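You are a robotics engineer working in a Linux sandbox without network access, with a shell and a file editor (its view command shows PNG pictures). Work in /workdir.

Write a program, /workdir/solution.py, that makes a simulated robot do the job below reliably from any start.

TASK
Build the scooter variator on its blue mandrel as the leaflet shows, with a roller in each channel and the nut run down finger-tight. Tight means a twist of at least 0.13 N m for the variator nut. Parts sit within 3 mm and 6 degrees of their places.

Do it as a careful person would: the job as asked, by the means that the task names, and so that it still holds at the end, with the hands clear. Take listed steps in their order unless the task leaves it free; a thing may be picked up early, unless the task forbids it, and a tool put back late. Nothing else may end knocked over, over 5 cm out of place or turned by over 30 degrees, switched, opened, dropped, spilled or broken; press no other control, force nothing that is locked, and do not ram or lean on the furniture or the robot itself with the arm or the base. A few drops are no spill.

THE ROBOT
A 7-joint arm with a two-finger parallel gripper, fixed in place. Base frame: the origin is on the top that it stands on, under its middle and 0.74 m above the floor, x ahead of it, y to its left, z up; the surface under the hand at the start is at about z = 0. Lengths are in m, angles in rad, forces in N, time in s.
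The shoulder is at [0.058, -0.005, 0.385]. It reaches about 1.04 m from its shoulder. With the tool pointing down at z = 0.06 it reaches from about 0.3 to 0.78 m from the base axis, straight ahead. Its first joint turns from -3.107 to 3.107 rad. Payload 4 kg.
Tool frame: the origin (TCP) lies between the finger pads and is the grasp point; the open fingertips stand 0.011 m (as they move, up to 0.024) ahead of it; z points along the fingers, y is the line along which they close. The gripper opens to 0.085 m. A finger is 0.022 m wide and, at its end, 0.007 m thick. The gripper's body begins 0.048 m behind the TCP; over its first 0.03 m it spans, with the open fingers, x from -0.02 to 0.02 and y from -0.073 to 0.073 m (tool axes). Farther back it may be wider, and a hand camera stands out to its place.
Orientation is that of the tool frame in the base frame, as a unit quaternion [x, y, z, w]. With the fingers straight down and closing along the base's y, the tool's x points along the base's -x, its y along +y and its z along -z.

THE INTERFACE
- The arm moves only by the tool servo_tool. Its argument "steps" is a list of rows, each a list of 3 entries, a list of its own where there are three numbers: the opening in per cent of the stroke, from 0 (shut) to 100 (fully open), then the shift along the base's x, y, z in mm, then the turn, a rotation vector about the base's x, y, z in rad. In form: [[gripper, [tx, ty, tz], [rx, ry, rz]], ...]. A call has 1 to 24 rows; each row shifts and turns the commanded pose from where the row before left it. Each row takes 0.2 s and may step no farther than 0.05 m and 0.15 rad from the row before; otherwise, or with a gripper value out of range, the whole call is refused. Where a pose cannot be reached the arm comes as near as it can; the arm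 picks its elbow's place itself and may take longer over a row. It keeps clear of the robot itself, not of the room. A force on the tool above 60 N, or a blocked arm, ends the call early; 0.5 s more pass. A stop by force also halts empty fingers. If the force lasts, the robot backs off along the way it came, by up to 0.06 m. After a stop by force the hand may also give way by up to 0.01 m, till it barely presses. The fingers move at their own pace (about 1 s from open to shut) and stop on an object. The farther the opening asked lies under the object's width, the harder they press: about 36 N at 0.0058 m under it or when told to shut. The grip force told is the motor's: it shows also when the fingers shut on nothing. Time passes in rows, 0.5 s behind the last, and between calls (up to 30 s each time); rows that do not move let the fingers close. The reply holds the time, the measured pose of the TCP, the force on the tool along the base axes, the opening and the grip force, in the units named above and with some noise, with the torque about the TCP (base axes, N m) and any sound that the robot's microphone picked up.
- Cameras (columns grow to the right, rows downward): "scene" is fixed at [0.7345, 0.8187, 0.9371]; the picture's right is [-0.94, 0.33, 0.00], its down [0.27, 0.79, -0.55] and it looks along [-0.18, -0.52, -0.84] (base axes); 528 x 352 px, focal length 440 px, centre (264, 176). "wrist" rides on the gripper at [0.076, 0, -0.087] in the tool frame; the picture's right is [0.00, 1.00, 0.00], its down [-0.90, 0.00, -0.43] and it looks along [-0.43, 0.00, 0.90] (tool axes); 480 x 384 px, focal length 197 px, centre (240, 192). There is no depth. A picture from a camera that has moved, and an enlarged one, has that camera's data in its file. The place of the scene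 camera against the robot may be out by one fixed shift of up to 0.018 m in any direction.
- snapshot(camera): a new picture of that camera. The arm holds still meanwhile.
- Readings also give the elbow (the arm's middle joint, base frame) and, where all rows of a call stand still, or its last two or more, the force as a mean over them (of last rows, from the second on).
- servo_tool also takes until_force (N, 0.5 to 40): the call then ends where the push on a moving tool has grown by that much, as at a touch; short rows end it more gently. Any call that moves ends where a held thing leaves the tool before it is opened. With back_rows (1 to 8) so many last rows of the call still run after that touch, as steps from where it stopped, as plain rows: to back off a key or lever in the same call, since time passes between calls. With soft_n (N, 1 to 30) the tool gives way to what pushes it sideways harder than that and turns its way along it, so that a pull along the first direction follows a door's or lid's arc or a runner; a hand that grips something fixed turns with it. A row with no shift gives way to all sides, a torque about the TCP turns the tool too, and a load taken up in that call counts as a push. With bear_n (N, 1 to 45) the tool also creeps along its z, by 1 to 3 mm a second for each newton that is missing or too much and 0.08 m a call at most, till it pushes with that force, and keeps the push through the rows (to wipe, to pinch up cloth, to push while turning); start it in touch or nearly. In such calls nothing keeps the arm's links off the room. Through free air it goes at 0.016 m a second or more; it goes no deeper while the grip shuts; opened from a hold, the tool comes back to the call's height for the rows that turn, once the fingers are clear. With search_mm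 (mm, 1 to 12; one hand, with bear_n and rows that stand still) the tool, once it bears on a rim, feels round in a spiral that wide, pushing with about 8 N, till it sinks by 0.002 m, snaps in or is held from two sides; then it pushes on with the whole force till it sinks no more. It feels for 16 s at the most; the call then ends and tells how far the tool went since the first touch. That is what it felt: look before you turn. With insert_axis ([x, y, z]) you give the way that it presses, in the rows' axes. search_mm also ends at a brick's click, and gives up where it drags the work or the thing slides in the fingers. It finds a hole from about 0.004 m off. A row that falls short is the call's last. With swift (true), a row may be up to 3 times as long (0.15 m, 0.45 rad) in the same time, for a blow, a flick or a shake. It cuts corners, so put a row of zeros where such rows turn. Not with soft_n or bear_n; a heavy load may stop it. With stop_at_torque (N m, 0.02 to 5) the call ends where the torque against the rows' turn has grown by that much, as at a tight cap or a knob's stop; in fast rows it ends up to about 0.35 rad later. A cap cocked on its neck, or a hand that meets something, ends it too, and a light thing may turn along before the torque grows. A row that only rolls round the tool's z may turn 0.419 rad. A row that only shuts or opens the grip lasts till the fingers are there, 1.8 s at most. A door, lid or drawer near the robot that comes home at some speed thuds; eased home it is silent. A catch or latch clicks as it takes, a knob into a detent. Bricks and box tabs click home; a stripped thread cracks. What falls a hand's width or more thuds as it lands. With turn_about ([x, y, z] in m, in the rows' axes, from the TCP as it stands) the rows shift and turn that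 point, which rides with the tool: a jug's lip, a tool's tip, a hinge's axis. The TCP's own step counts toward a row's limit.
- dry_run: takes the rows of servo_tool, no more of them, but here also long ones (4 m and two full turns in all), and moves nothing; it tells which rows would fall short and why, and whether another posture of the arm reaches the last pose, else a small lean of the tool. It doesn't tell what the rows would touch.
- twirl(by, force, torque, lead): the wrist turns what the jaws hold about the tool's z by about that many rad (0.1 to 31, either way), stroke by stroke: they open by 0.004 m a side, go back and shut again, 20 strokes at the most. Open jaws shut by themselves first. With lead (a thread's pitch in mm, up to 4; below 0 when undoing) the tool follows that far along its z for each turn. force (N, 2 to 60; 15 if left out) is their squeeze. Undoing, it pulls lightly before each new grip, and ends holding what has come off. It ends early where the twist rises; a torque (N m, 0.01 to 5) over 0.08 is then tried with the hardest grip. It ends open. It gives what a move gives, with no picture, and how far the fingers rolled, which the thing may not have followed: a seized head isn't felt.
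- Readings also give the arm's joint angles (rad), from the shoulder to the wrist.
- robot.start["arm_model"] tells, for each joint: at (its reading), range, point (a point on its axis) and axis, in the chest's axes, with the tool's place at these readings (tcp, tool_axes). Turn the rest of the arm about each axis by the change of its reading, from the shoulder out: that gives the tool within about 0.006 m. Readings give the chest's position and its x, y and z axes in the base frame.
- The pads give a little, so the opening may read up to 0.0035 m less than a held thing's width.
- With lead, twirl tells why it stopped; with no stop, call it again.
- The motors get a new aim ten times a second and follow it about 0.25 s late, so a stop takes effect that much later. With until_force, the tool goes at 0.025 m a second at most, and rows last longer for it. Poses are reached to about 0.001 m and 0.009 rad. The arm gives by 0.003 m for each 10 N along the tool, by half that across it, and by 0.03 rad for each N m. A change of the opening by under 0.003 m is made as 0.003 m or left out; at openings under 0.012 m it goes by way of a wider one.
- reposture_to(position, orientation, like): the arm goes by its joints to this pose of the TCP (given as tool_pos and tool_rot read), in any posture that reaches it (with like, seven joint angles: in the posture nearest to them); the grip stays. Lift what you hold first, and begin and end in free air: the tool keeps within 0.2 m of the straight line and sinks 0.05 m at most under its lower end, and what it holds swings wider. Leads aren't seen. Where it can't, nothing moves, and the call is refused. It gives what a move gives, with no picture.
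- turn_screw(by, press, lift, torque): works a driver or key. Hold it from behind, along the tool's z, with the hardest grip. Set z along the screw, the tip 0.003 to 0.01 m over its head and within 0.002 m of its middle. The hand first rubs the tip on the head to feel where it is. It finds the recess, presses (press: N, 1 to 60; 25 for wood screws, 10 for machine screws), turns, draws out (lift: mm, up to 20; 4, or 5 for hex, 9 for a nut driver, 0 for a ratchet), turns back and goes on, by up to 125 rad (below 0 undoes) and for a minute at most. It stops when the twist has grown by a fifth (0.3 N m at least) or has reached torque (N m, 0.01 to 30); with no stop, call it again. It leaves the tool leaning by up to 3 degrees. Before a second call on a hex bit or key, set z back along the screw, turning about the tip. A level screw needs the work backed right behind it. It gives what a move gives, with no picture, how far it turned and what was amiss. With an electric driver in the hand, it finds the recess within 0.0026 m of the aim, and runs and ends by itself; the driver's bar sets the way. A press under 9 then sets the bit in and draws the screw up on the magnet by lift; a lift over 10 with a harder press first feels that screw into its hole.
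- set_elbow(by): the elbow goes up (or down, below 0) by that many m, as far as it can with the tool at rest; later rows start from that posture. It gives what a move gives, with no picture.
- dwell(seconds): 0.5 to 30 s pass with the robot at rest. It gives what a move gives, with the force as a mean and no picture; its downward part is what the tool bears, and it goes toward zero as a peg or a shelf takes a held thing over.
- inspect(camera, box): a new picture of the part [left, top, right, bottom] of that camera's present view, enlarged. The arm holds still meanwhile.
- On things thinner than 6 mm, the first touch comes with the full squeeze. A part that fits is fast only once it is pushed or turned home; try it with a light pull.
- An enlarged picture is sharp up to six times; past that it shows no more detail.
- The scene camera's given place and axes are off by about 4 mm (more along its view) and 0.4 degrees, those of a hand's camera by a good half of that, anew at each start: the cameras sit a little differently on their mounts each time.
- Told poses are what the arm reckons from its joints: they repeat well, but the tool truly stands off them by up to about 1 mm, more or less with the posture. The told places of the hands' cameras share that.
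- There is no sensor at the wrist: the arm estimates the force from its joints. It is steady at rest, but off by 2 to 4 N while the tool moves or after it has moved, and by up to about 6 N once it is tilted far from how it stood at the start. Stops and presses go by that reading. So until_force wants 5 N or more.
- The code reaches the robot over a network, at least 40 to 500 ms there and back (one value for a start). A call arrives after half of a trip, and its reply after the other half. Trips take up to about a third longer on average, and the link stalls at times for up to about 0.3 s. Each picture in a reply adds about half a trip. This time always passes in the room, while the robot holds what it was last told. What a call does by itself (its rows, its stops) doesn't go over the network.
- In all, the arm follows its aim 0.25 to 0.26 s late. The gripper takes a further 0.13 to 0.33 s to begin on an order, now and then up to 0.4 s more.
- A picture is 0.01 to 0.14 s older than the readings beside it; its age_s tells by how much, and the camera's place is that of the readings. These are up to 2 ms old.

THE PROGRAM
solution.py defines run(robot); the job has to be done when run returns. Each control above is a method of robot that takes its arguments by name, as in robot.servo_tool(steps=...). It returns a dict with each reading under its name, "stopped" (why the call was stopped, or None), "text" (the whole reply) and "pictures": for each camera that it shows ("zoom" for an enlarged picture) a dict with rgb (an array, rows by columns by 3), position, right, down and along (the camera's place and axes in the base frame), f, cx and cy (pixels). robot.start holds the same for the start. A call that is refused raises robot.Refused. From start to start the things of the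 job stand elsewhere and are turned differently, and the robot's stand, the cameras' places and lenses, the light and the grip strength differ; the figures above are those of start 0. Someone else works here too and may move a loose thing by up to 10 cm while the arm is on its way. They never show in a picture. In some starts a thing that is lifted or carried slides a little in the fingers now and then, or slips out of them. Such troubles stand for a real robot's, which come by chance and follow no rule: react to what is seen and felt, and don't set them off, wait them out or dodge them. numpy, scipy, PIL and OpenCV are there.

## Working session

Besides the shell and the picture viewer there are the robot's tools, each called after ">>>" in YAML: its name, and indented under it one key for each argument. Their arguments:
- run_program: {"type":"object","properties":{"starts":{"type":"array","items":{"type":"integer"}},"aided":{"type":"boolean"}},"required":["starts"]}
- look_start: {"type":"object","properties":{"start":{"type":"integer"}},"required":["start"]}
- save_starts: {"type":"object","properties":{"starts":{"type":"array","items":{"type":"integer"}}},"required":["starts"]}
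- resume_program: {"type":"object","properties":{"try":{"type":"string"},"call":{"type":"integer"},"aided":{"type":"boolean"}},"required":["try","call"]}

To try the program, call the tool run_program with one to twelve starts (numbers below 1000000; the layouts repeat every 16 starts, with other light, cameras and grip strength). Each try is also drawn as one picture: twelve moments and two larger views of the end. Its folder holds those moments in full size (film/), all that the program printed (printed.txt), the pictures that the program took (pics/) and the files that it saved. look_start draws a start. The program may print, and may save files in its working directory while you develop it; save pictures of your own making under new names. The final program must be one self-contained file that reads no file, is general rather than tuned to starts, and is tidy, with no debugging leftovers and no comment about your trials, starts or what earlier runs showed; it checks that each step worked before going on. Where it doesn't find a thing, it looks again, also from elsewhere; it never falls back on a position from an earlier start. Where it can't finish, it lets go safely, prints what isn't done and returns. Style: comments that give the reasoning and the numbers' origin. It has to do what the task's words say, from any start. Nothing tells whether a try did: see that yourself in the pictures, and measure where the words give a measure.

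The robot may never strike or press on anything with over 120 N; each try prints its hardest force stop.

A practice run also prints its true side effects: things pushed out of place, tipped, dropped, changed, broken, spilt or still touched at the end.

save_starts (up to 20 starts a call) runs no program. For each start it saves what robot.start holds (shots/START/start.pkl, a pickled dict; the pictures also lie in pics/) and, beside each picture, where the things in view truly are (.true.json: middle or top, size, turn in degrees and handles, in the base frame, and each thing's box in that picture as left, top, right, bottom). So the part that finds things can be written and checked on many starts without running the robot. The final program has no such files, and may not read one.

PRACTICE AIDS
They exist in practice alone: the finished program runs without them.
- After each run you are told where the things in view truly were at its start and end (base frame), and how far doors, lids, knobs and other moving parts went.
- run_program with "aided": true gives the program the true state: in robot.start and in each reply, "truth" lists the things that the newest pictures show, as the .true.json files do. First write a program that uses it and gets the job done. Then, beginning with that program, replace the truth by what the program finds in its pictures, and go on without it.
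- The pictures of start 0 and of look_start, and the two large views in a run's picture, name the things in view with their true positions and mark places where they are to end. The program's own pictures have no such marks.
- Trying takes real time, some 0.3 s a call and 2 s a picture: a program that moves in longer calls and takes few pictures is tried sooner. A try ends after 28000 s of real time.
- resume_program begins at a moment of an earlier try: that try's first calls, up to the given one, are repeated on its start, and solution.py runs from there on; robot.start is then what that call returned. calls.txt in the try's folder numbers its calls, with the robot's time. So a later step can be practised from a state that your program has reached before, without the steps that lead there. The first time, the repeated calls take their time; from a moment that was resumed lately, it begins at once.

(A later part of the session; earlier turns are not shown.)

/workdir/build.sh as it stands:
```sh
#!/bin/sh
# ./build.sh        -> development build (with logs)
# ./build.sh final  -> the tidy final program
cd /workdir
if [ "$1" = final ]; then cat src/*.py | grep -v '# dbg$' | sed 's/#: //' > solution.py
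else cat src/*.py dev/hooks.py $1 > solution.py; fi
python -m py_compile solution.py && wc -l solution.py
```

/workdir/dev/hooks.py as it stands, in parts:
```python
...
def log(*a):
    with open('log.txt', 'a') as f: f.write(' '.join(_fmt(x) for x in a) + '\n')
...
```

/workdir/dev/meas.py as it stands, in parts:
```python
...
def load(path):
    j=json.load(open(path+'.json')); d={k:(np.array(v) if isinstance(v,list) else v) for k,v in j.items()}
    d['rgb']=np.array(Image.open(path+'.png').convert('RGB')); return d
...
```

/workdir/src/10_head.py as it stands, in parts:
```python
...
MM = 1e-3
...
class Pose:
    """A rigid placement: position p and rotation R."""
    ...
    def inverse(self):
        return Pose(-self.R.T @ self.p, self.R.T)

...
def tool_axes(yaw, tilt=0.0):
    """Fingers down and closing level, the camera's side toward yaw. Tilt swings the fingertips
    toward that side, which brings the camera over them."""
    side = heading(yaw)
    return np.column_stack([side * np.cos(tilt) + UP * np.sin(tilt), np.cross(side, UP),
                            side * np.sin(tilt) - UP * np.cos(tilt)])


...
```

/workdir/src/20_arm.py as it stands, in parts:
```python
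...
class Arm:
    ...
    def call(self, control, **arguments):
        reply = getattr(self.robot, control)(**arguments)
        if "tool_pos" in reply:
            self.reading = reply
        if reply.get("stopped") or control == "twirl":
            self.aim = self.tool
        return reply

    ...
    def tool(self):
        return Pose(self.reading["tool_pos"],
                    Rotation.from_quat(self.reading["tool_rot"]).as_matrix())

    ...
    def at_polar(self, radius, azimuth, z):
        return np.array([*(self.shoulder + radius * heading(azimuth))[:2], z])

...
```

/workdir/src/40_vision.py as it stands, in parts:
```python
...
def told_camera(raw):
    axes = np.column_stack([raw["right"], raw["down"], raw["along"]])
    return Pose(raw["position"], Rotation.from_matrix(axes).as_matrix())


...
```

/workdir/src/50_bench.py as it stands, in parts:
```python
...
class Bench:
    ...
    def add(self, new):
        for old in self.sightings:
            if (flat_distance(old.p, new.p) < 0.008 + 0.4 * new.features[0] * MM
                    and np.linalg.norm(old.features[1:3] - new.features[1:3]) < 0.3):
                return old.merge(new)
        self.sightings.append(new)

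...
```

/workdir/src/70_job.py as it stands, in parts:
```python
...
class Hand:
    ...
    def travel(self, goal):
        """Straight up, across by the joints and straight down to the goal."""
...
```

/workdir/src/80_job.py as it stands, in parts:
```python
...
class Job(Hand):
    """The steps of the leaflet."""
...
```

```bash
cd /workdir/dev && cat > t_z.py <<'E'
from off import *
for n in range(16):
    s=pickle.load(open(f'/workdir/shots/{n}/start.pkl','rb')); w=s['pictures']['wrist']
    m=s['arm_model']; fk=np.add(m['tcp'],s['chest position'])
    print(n,np.array(s['tool_pos'])/MM,np.array(s['tool_rot']),np.array(w['position'])/MM,np.array(w['along']),(fk/MM).round(1))
E
python t_z.py | cut -c1-190; cd ..; cat > dev/e8.py <<'E'

def run(robot):
    job = Job(robot); A = job.arm
    f = lambda v: ' '.join('%.2f' % x for x in v)
    for az, r, yaw, tilt in ((0.3, 0.5, 0, 0), (0.3, 0.7, 0, 0.3), (0.8, 0.55, 1.5, 0), (0.5, 0.45, -1.0, 0.2)):
        goal = Pose(A.at_polar(r, az, 0.16), tool_axes(az + yaw, tilt))
        job.travel(goal)
        for k in range(4):
            raw = robot.inspect(camera='wrist', box=[200, 160, 280, 224])['pictures']['zoom']
            t = A.tool.inverse() @ told_camera(raw); g = goal.inverse() @ told_camera(raw)
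            log('tool-goal', f((A.tool.p - goal.p) / MM), f(Rotation.from_matrix(A.tool.R @ goal.R.T).as_rotvec() / MM), '| cam in tool', f(t.p / MM), '| cam in goal', f(g.p / MM), f(Rotation.from_matrix(g.R).as_rotvec()/MM))
            A.call('dwell', seconds=0.5)
        r = A.call('snapshot', camera='wrist'); log('snap keys', 'tool_pos' in r, f((A.tool.inverse() @ told_camera(r['pictures']['wrist'])).p / MM))
E
./build.sh dev/e8.py
```

```text
0 [519.9  81.4 337.3] [0. 1. 0. 0.] [443.8  81.2 424.1] [ 0.4283  0.0002 -0.9036] [519.8  81.6 337.3]
1 [456.7 294.6 389.5] [0.    1.    0.001 0.   ] [380.8 294.7 476.1] [ 0.4308 -0.0006 -0.9024] [456.6 294.6 389.5]
2 [538.3 184.4 395.6] [ 0.001  1.    -0.001  0.   ] [462.4 184.  482.3] [ 0.4308 -0.0016 -0.9025] [538.3 184.1 395.5]
3 [ 428.2 -167.5  385.4] [0. 1. 0. 0.] [ 352.4 -167.1  472.3] [ 0.43    0.0011 -0.9028] [ 428.4 -167.3  385.4]
4 [183.6 421.8 368.8] [0.    1.    0.001 0.   ] [108.1 421.4 455.4] [ 0.4308  0.0006 -0.9025] [183.6 421.8 368.7]
5 [406.5 360.7 340.8] [0. 1. 0. 0.] [330.7 360.5 427. ] [ 0.4286 -0.0004 -0.9035] [406.2 360.6 340.8]
6 [441.6 128.7 380.5] [0.001 1.    0.    0.   ] [364.1 128.2 466.5] [ 0.4315  0.     -0.9022] [441.8 128.7 380.4]
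7 [175.7 383.3 427.3] [0. 1. 0. 0.] [100.2 383.  514.3] [ 0.4309  0.0007 -0.9024] [176.  383.3 427.4]
8 [189.5 419.1 328.7] [0. 1. 0. 0.] [113.7 419.3 415.4] [ 0.4311  0.0004 -0.9024] [189.8 419.2 328.5]
9 [192.1 417.9 370.6] [0.001 1.    0.001 0.001] [116.3 418.2 457.4] [ 0.4305 -0.0006 -0.9026] [191.7 417.9 370.6]
10 [307.6 341.7 372. ] [0. 1. 0. 0.] [231.9 341.6 458.7] [ 0.4314 -0.0009 -0.9021] [307.3 341.7 371.8]
11 [437.   44.3 396. ] [0.001 1.    0.    0.001] [361.   44.5 482.7] [ 0.4312 -0.0009 -0.9022] [437.   44.4 396.2]
12 [428.4 334.  396.6] [0. 1. 0. 0.] [352.6 333.8 483.7] [ 0.4308  0.0012 -0.9025] [428.7 333.6 396.8]
13 [464.9 281.3 375.3] [0.    1.    0.001 0.   ] [389.1 280.9 462.2] [ 0.4295  0.0001 -0.9031] [465.2 281.  375.4]
14 [-152.1  400.9  385. ] [-0.001  1.     0.002 -0.001] [-227.5  400.   472. ] [ 0.4294  0.0035 -0.9031] [-152.   400.8  385.1]
15 [478.4  53.6 366.2] [0. 1. 0. 0.] [402.6  53.7 453. ] [ 0.4308 -0.0006 -0.9024] [478.4  53.7 366.1]
2288 solution.py
```

>>> run_program:
  starts: [121]

```text
start 121: the program ran to its end; ended at 59 s after 47 calls; force stops 0; side effects: none; picture: runs/036_start121/film.png
truly, at the start (base frame, m): starter dog middle [0.633, 0.453, 0.005], turned 58.0 degrees; finned drive face middle [0.763, 0.407, 0.016], turned 61.0 degrees; copper shim middle [0.478, 0.187, 0.015], turned -136.0 degrees; long drive boss middle [0.749, 0.21, 0.018], turned 152.0 degrees; sliding face middle [0.872, 0.283, 0.021], turned 109.0 degrees; roller weight middle [0.681, 0.052, 0.017], turned 152.0 degrees; roller weight middle [0.521, 0.39, 0.01], turned -2.0 degrees; roller weight middle [0.568, 0.306, 0.01], turned 167.0 degrees; roller weight middle [0.612, 0.344, 0.01], turned 89.0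 degrees; roller weight middle [0.617, 0.009, 0.01], turned 165.0 degrees; roller weight middle [0.393, 0.042, 0.01], turned -132.0 degrees; ramp plate middle [0.53, 0.074, 0.009], turned 119.0 degrees; slide guide middle [0.519, 0.318, 0.008], turned 79.0 degrees; slide guide middle [0.753, 0.056, 0.008], turned -89.0 degrees; slide guide middle [0.403, 0.328, 0.008], turned -169.0 degrees; spacer collar middle [0.636, 0.112, 0.006], turned 113.0 degrees
truly, at the end (base frame, m): starter dog middle [0.633, 0.453, 0.005], turned 58.0 degrees; finned drive face middle [0.763, 0.407, 0.016], turned 61.0 degrees; copper shim middle [0.478, 0.187, 0.015], turned -136.0 degrees; long drive boss middle [0.749, 0.21, 0.018], turned 152.0 degrees; sliding face middle [0.872, 0.283, 0.021], turned 109.0 degrees; roller weight middle [0.681, 0.052, 0.017], turned 152.0 degrees; roller weight middle [0.521, 0.39, 0.01], turned -2.0 degrees; roller weight middle [0.568, 0.306, 0.01], turned 167.0 degrees; roller weight middle [0.612, 0.344, 0.01], turned 89.0 degrees; roller weight middle [0.617, 0.009, 0.01], turned 165.0 degrees; roller weight middle [0.393, 0.042, 0.01], turned -132.0 degrees; ramp plate middle [0.53, 0.074, 0.009], turned 119.0 degrees; slide guide middle [0.519, 0.318, 0.008], turned 79.0 degrees; slide guide middle [0.753, 0.056, 0.008], turned -89.0 degrees; slide guide middle [0.403, 0.328, 0.008], turned -169.0 degrees; spacer collar middle [0.636, 0.112, 0.006], turned 113.0 degrees
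```

```bash
cd /workdir && grep -v '^  go' runs/036_start121/log.txt | head -80; cat dev/e8.py; wc -l src/*.py
```

```text
tool-goal -0.27 0.34 0.30 1.98 0.30 -2.91 | cam in tool 75.95 0.17 -86.68 | cam in goal 75.77 0.16 -87.00 -345.88 -349.41 1545.19
tool-goal -0.27 0.24 0.50 2.28 -1.68 -2.91 | cam in tool 76.12 0.20 -86.63 | cam in goal 75.74 0.25 -87.30 -345.29 -349.00 1545.46
tool-goal -0.27 0.24 0.50 2.28 -1.68 -2.91 | cam in tool 76.15 0.10 -86.63 | cam in goal 75.77 0.16 -87.30 -345.28 -348.99 1545.37
tool-goal -0.27 0.24 0.50 2.28 -1.68 -2.91 | cam in tool 76.12 0.20 -86.63 | cam in goal 75.74 0.25 -87.30 -345.28 -348.99 1545.37
snap keys False 76.12 0.20 -86.63
tool-goal -0.24 0.14 0.10 -2.03 -2.69 -2.03 | cam in tool 75.35 0.26 -86.40 | cam in goal 75.03 -0.13 -86.70 -349.57 -345.99 1544.69
tool-goal -0.44 0.14 0.00 -2.32 -0.73 -1.99 | cam in tool 75.66 0.35 -86.82 | cam in goal 75.30 -0.07 -86.93 -349.29 -345.99 1544.74
tool-goal -0.44 0.14 0.00 -2.32 -0.73 -1.99 | cam in tool 75.66 0.35 -86.82 | cam in goal 75.30 -0.07 -86.93 -349.40 -346.05 1544.71
tool-goal -0.44 0.14 0.00 -2.32 -0.73 -1.99 | cam in tool 75.66 0.35 -86.82 | cam in goal 75.30 -0.07 -86.93 -349.34 -345.97 1544.72
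snap keys False 75.66 0.35 -86.82
tool-goal -0.29 0.65 0.10 -0.82 -1.83 -3.39 | cam in tool 75.02 0.47 -86.84 | cam in goal 75.86 0.88 -86.80 -351.33 -350.67 1545.58
tool-goal 0.11 0.25 0.20 -0.82 -1.83 -3.39 | cam in tool 75.65 0.37 -86.84 | cam in goal 75.93 0.80 -86.90 -351.40 -350.41 1545.48
tool-goal 0.11 0.25 0.20 -0.82 -1.83 -3.39 | cam in tool 75.65 0.37 -86.84 | cam in goal 75.93 0.80 -86.90 -351.38 -350.41 1545.45
tool-goal 0.11 0.25 0.20 -0.82 -1.83 -3.39 | cam in tool 75.65 0.37 -86.84 | cam in goal 75.93 0.80 -86.90 -351.38 -350.41 1545.45
snap keys False 75.58 0.30 -86.84
tool-goal -0.51 -0.34 -0.10 -4.31 2.58 1.74 | cam in tool 75.76 -0.08 -87.20 | cam in goal 75.47 -0.14 -87.14 -350.57 -346.20 1540.52
tool-goal -0.61 -0.24 0.50 -2.87 0.16 1.98 | cam in tool 76.04 -0.32 -86.75 | cam in goal 75.62 -0.19 -87.42 -349.91 -346.80 1540.72
tool-goal -0.61 -0.24 0.40 -2.87 0.16 1.98 | cam in tool 76.06 -0.32 -86.85 | cam in goal 75.62 -0.19 -87.42 -349.95 -346.76 1540.72
tool-goal -0.61 -0.24 0.40 -2.87 0.16 1.98 | cam in tool 76.06 -0.32 -86.85 | cam in goal 75.62 -0.19 -87.42 -349.96 -346.71 1540.72
snap keys False 76.02 -0.41 -86.86

def run(robot):
    job = Job(robot); A = job.arm
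    f = lambda v: ' '.join('%.2f' % x for x in v)
    for az, r, yaw, tilt in ((0.3, 0.5, 0, 0), (0.3, 0.7, 0, 0.3), (0.8, 0.55, 1.5, 0), (0.5, 0.45, -1.0, 0.2)):
        goal = Pose(A.at_polar(r, az, 0.16), tool_axes(az + yaw, tilt))
        job.travel(goal)
        for k in range(4):
            raw = robot.inspect(camera='wrist', box=[200, 160, 280, 224])['pictures']['zoom']
            t = A.tool.inverse() @ told_camera(raw); g = goal.inverse() @ told_camera(raw)
            log('tool-goal', f((A.tool.p - goal.p) / MM), f(Rotation.from_matrix(A.tool.R @ goal.R.T).as_rotvec() / MM), '| cam in tool', f(t.p / MM), '| cam in goal', f(g.p / MM), f(Rotation.from_matrix(g.R).as_rotvec()/MM))
            A.call('dwell', seconds=0.5)
        r = A.call('snapshot', camera='wrist'); log('snap keys', 'tool_pos' in r, f((A.tool.inverse() @ told_camera(r['pictures']['wrist'])).p / MM))
   113 src/10_head.py
   194 src/20_arm.py
   205 src/30_parts.py
   302 src/40_vision.py
   247 src/50_bench.py
   141 src/60_grips.py
   543 src/70_job.py
   438 src/80_job.py
  2183 total
```

```bash
cd /workdir && cat src/10_head.py src/20_arm.py
```

```text
"""Builds the scooter variator on its mandrel, in the order of the leaflet.

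The hand camera maps the bench and is calibrated on the mandrel. Each part is then found by
fitting its edges in close-ups, gripped, measured again in the fingers, lowered under a force
guard and checked in its place. A part that was moved, slid or fell is looked for and taken again.

Lengths are in m and angles in rad; part drawings are in mm. A part's frame has its origin in
the middle of its underside. The sizes were measured in enlarged pictures from several sides.
"""
import itertools
from contextlib import suppress
from functools import cache, cached_property, partial

import cv2
import numpy as np
from scipy import ndimage
from scipy.optimize import least_squares
from scipy.spatial.transform import Rotation

MM = 1e-3
DEG = np.pi / 180
UP = np.array([0.0, 0.0, 1.0])
LEVEL = np.array([1.0, 1.0, 0.0])      # as a factor, leaves a vector's level part


class Setback(Exception):
    """A step did not work out; the part is looked for and the step is tried again."""


class GiveUp(Exception):
    """The job can't be finished."""


# ---------------------------------------------------------------------------------------------
# Geometry
# ---------------------------------------------------------------------------------------------

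def wrap(angle, period=2 * np.pi):
    return (angle + period / 2) % period - period / 2


def heading(angle):
    return np.array([np.cos(angle), np.sin(angle), 0.0])


def bearing(vector):
    return float(np.arctan2(vector[1], vector[0]))


def unit(vectors):
    return vectors / np.maximum(np.linalg.norm(vectors, axis=-1, keepdims=True), 1e-12)


def turn(rotvec):
    return Rotation.from_rotvec(rotvec).as_matrix()


def flat_distance(a, b):
    return float(np.hypot(a[0] - b[0], a[1] - b[1]))


class Pose:
    """A rigid placement: position p and rotation R."""

    def __init__(self, p, R=np.eye(3)):
        self.p, self.R = np.array(p, float), np.array(R, float)

    def __matmul__(self, other):
        return Pose(self.p + self.R @ other.p, self.R @ other.R)

    def inverse(self):
        return Pose(-self.R.T @ self.p, self.R.T)

    def apply(self, points):
        return np.asarray(points) @ self.R.T + self.p

    def local(self, points):
        return (np.asarray(points) - self.p) @ self.R

    def shifted(self, shift):
        return Pose(self.p + shift, self.R)

    def turned(self, rotvec, about):
        R = turn(rotvec)
        return Pose(about + R @ (self.p - about), R @ self.R)

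    @property
    def yaw(self):
        return bearing(self.R[:, 0])

    @property
    def lean(self):
        """The angle between the frame's z and the vertical."""
        return float(np.arccos(np.clip(self.R[2, 2], -1, 1)))


def upright(p, yaw=0.0):
    return Pose(p, turn(yaw * UP))


def tool_axes(yaw, tilt=0.0):
    """Fingers down and closing level, the camera's side toward yaw. Tilt swings the fingertips
    toward that side, which brings the camera over them."""
    side = heading(yaw)
    return np.column_stack([side * np.cos(tilt) + UP * np.sin(tilt), np.cross(side, UP),
                            side * np.sin(tilt) - UP * np.cos(tilt)])


def tool_angles(R):
    """The yaw and tilt that tool_axes takes."""
    side = np.cross(UP, R[:, 1])
    return bearing(side), float(np.arctan2(R[:, 2] @ side, -R[2, 2]))


# ---------------------------------------------------------------------------------------------
# The hand and the arm
# ---------------------------------------------------------------------------------------------

STROKE = 0.085
CAMERA_AT = np.array([0.076, 0.0, -0.087])   # tool frame, from the data sheet
CAMERA_DIP = np.arctan2(0.43, 0.90)          # at this tilt the camera looks straight down
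PAD_HALF_WIDTH = 0.011
PALM_Z = -0.048


def tip_z(width):
    """How far the fingertips stand ahead of the TCP; felt by touching the bench."""
    return float(np.interp(width, [0, 0.025, 0.04, 0.051, 0.07, STROKE],
                           [0.0243, 0.0243, 0.0229, 0.021, 0.0165, 0.0112]))


def hand_boxes(width):
    """The hand as boxes (low corner, high corner) in the tool frame, from side views of it."""
    w, t = width / 2 / MM, tip_z(width) / MM
    elbow = np.interp(width, [0, STROKE], [60, 74])
    finger = [((-11, w, t - 38), (11, w + 7, t)),                  # pad
              ((-11, w + 5, t - 42), (11, w + 14, t - 9)),         # its holder
              ((-19.5, max(w - 3, 5), t - 58), (19.5, w + 24, t - 42)),
              ((-19.5, 9, -50), (19.5, (w + 24 + elbow) / 2, t - 58))]
    boxes = finger + [((lo[0], -hi[1], lo[2]), (hi[0], -lo[1], hi[2])) for lo, hi in finger]
    boxes += [((-20, -elbow, -100), (20, elbow, PALM_Z / MM)),     # palm and linkage
              ((-39, -42, -145), (39, 42, -78)),                   # motor housing
              ((-54, -20, -129), (-30, 20, -88)),                  # box opposite the camera
              ((38, -20, -126), (104, 20, -90)),                   # camera and bracket
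              ((0, -48, -182), (89, 48, -148)),                    # the wrist's own sensor head
              ((-46, -46, -330), (46, 46, -140))]                  # wrist
    return np.array(boxes, float) * MM


def hand_points(width):
    """Points on the hand's skin for clearance checks, closest together on the fingers."""
    return skin(round(width, 3))


@cache
def skin(width):
    points = []
    for lo, hi in hand_boxes(width):
        spacing = 0.004 if hi[2] > -0.005 else 0.009 if hi[2] > -0.06 else 0.015
        axes = [np.linspace(a, b, int(np.ceil((b - a) / spacing)) + 1) for a, b in zip(lo, hi)]
        grid = np.stack(np.meshgrid(*axes), -1).reshape(-1, 3)
        points.append(grid[(np.isclose(grid, lo) | np.isclose(grid, hi)).any(1)])
    return np.vstack(points)


class Arm:
    """Moves the tool and keeps the newest readings."""

    def __init__(self, robot):
        self.robot, self.reading = robot, robot.start
        # Rows are steps of the commanded pose, which the measured one only trails.
        self.aim, self.opening = self.tool, 100.0
        self.model, chest = robot.start["arm_model"], robot.start["chest position"]
        self.pivots, self.limits = np.add(self.model["point"], chest), np.array(self.model["range"])
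        self.first_tool = Pose(np.add(self.model["tcp"], chest),
                               np.transpose(self.model["tool_axes"]))
        self.shoulder = np.array([*self.pivots[0, :2], self.pivots[1, 2]])
        self.upper_arm, self.forearm, self.hand_length = np.linalg.norm(
            np.diff([*self.pivots[1::2], self.first_tool.p], axis=0), axis=1)

    def call(self, control, **arguments):
        reply = getattr(self.robot, control)(**arguments)
        if "tool_pos" in reply:
            self.reading = reply
        if reply.get("stopped") or control == "twirl":
            self.aim = self.tool
        return reply

    @property
    def tool(self):
        return Pose(self.reading["tool_pos"],
                    Rotation.from_quat(self.reading["tool_rot"]).as_matrix())

    @property
    def joints(self):
        return np.array(self.reading["joint angles"])

    @property
    def width(self):
        return self.reading["width"]

    def polar(self, point):
        """Distance and bearing from the first joint's axis."""
        return flat_distance(point, self.shoulder), bearing(np.asarray(point) - self.shoulder)

    def at_polar(self, radius, azimuth, z):
        return np.array([*(self.shoulder + radius * heading(azimuth))[:2], z])

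    def posture(self, tool):
        """Joint angles with the elbow up, or None where the pose is too near a joint's end."""
        wrist = tool.p - self.hand_length * tool.R[:, 2]
        radius, azimuth = self.polar(wrist)
        height, a, b = wrist[2] - self.shoulder[2], self.upper_arm, self.forearm
        cosine = (radius ** 2 + height ** 2 - a * a - b * b) / (2 * a * b)
        # The elbow keeps 0.3 rad from straight and 0.1 rad from its stop.
        if not np.cos(self.limits[3, 1] - 0.1) < cosine < np.cos(0.3):
            return None
        elbow = np.arccos(cosine)
        lift = np.arctan2(radius, height) - np.arctan2(b * np.sin(elbow), a + b * cosine)
        forearm = turn(azimuth * UP) @ turn([0, lift + elbow, 0])
        R = forearm.T @ tool.R
        roll = wrap(np.arctan2(R[1, 2], R[0, 2]), np.pi)
        R = turn(-roll * UP) @ R
        bend = np.arctan2(R[0, 2], R[2, 2])
        R = turn([0, -bend, 0]) @ R
        spin = wrap(np.pi - bearing(R[:, 0]))
        joints = np.array([azimuth, lift, 0.0, elbow, -roll, bend, spin])
        return joints if (np.abs(joints) < self.limits[:, 1] - 0.1).all() else None

    def overhead(self, pose, height):
        """The pose raised to that height and drawn in as far as the reach demands, or None."""
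        inward = -heading(self.polar(pose.p)[1])
        raised = (pose.shifted(UP * max(height - pose.p[2], 0) + inward * 0.01 * k) for k in range(9))
        return next((pose for pose in raised if self.posture(pose) is not None), None)

    def way_to(self, joints):
        """The poses that the tool passes while the joints turn evenly to these angles."""
        change = joints - self.joints
        count = int(np.abs(change / [0.05, 0.05, 0.05, 0.05, 0.12, 0.12, 0.12]).max()) + 1
        way = []
        for turns in self.joints - self.model["at"] + np.outer(np.arange(1, count + 1), change / count):
            way.append(self.first_tool)
            for angle, axis, pivot in list(zip(turns, self.model["axis"], self.pivots))[::-1]:
                way[-1] = way[-1].turned(np.multiply(axis, angle), pivot)
        return way

    def rows(self, poses):
        return [[self.opening, ((pose.p - last.p) / MM).tolist(),
                 Rotation.from_matrix(pose.R @ last.R.T).as_rotvec().tolist()]
                for last, pose in zip([self.aim, *poses], poses)]

    def reaches(self, tool):
        """Asks the robot, which also knows its own stand."""
        verdict = self.call("dry_run", steps=self.rows([tool])).get("would fall short")
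        return not verdict or "another posture" in verdict

    def move(self, *goals, step=0.03, **options):
        """Goes straight from goal to goal. Returns why it stopped early, or None."""
        poses = []
        for start, goal in zip([self.aim, *goals], goals):
            shift, rotvec = goal.p - start.p, Rotation.from_matrix(goal.R @ start.R.T).as_rotvec()
            count = int(max(np.linalg.norm(shift) / step, np.linalg.norm(rotvec) / 0.14)) + 1
            poses += [Pose(start.p + shift * k / count, turn(rotvec * k / count) @ start.R)
                      for k in range(1, count + 1)]
        rows = self.rows(poses)
        for first in range(0, len(rows), 24):
            stopped = self.call("servo_tool", steps=rows[first:first + 24], **options)["stopped"]
            if stopped:
                return stopped
        self.aim = goals[-1]
        return None if "until_force" in options else self.settle(goals[-1])

    def settle(self, goal):
        """At full stretch the arm may still trail by 7 mm when it replies."""
        miss = self.tool.inverse() @ goal
        near = np.linalg.norm(miss.p) < 0.01 and Rotation.from_matrix(miss.R).magnitude() < 3 * DEG
        self.aim = goal if near else self.tool
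        return None if near else "the arm fell short of its aim"

    def swing(self, tool):
        """Goes to the pose by the joints, which also puts the elbow back on top: rows let it
        stray. Returns why it stopped early, or None."""
        joints = self.posture(tool)
        try:
            reply = self.call("reposture_to", position=tool.p.tolist(), like=joints.tolist(),
                              orientation=Rotation.from_matrix(tool.R).as_quat().tolist())
            return reply["stopped"] or self.settle(tool)
        except self.robot.Refused:
            log('  REFUSED', self.joints, joints)  # dbg
            if abs(self.joints[4]) > np.pi / 2:
                self.unwind()
            return self.move(*self.way_to(joints)[:-1], tool, step=0.045)

    def unwind(self):
        """Rows that pass near the wrist's singular pose can leave the wrist turned over. High
        over the bench, the forearm's roll is taken out with the wrist half bent."""
        azimuth = self.polar(self.tool.p)[1]
        home = Pose(self.at_polar(0.42, azimuth, 0.4), tool_axes(azimuth))
        self.move(Pose(home.p, self.tool.R @ turn(UP * self.joints[6] / 2)))
        self.call("set_elbow", by=0.4)
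        joints = self.posture(home)
        self.move(*self.way_to(np.r_[joints[:5], 0.6 * np.sign(self.joints[5]), 0]), step=0.045)
        self.move(*self.way_to(joints), step=0.045)

    def set_width(self, width):
        self.opening = float(np.clip(100 * width / STROKE, 0, 100))
        self.call("servo_tool", steps=[[self.opening, [0, 0, 0], [0, 0, 0]]])
```

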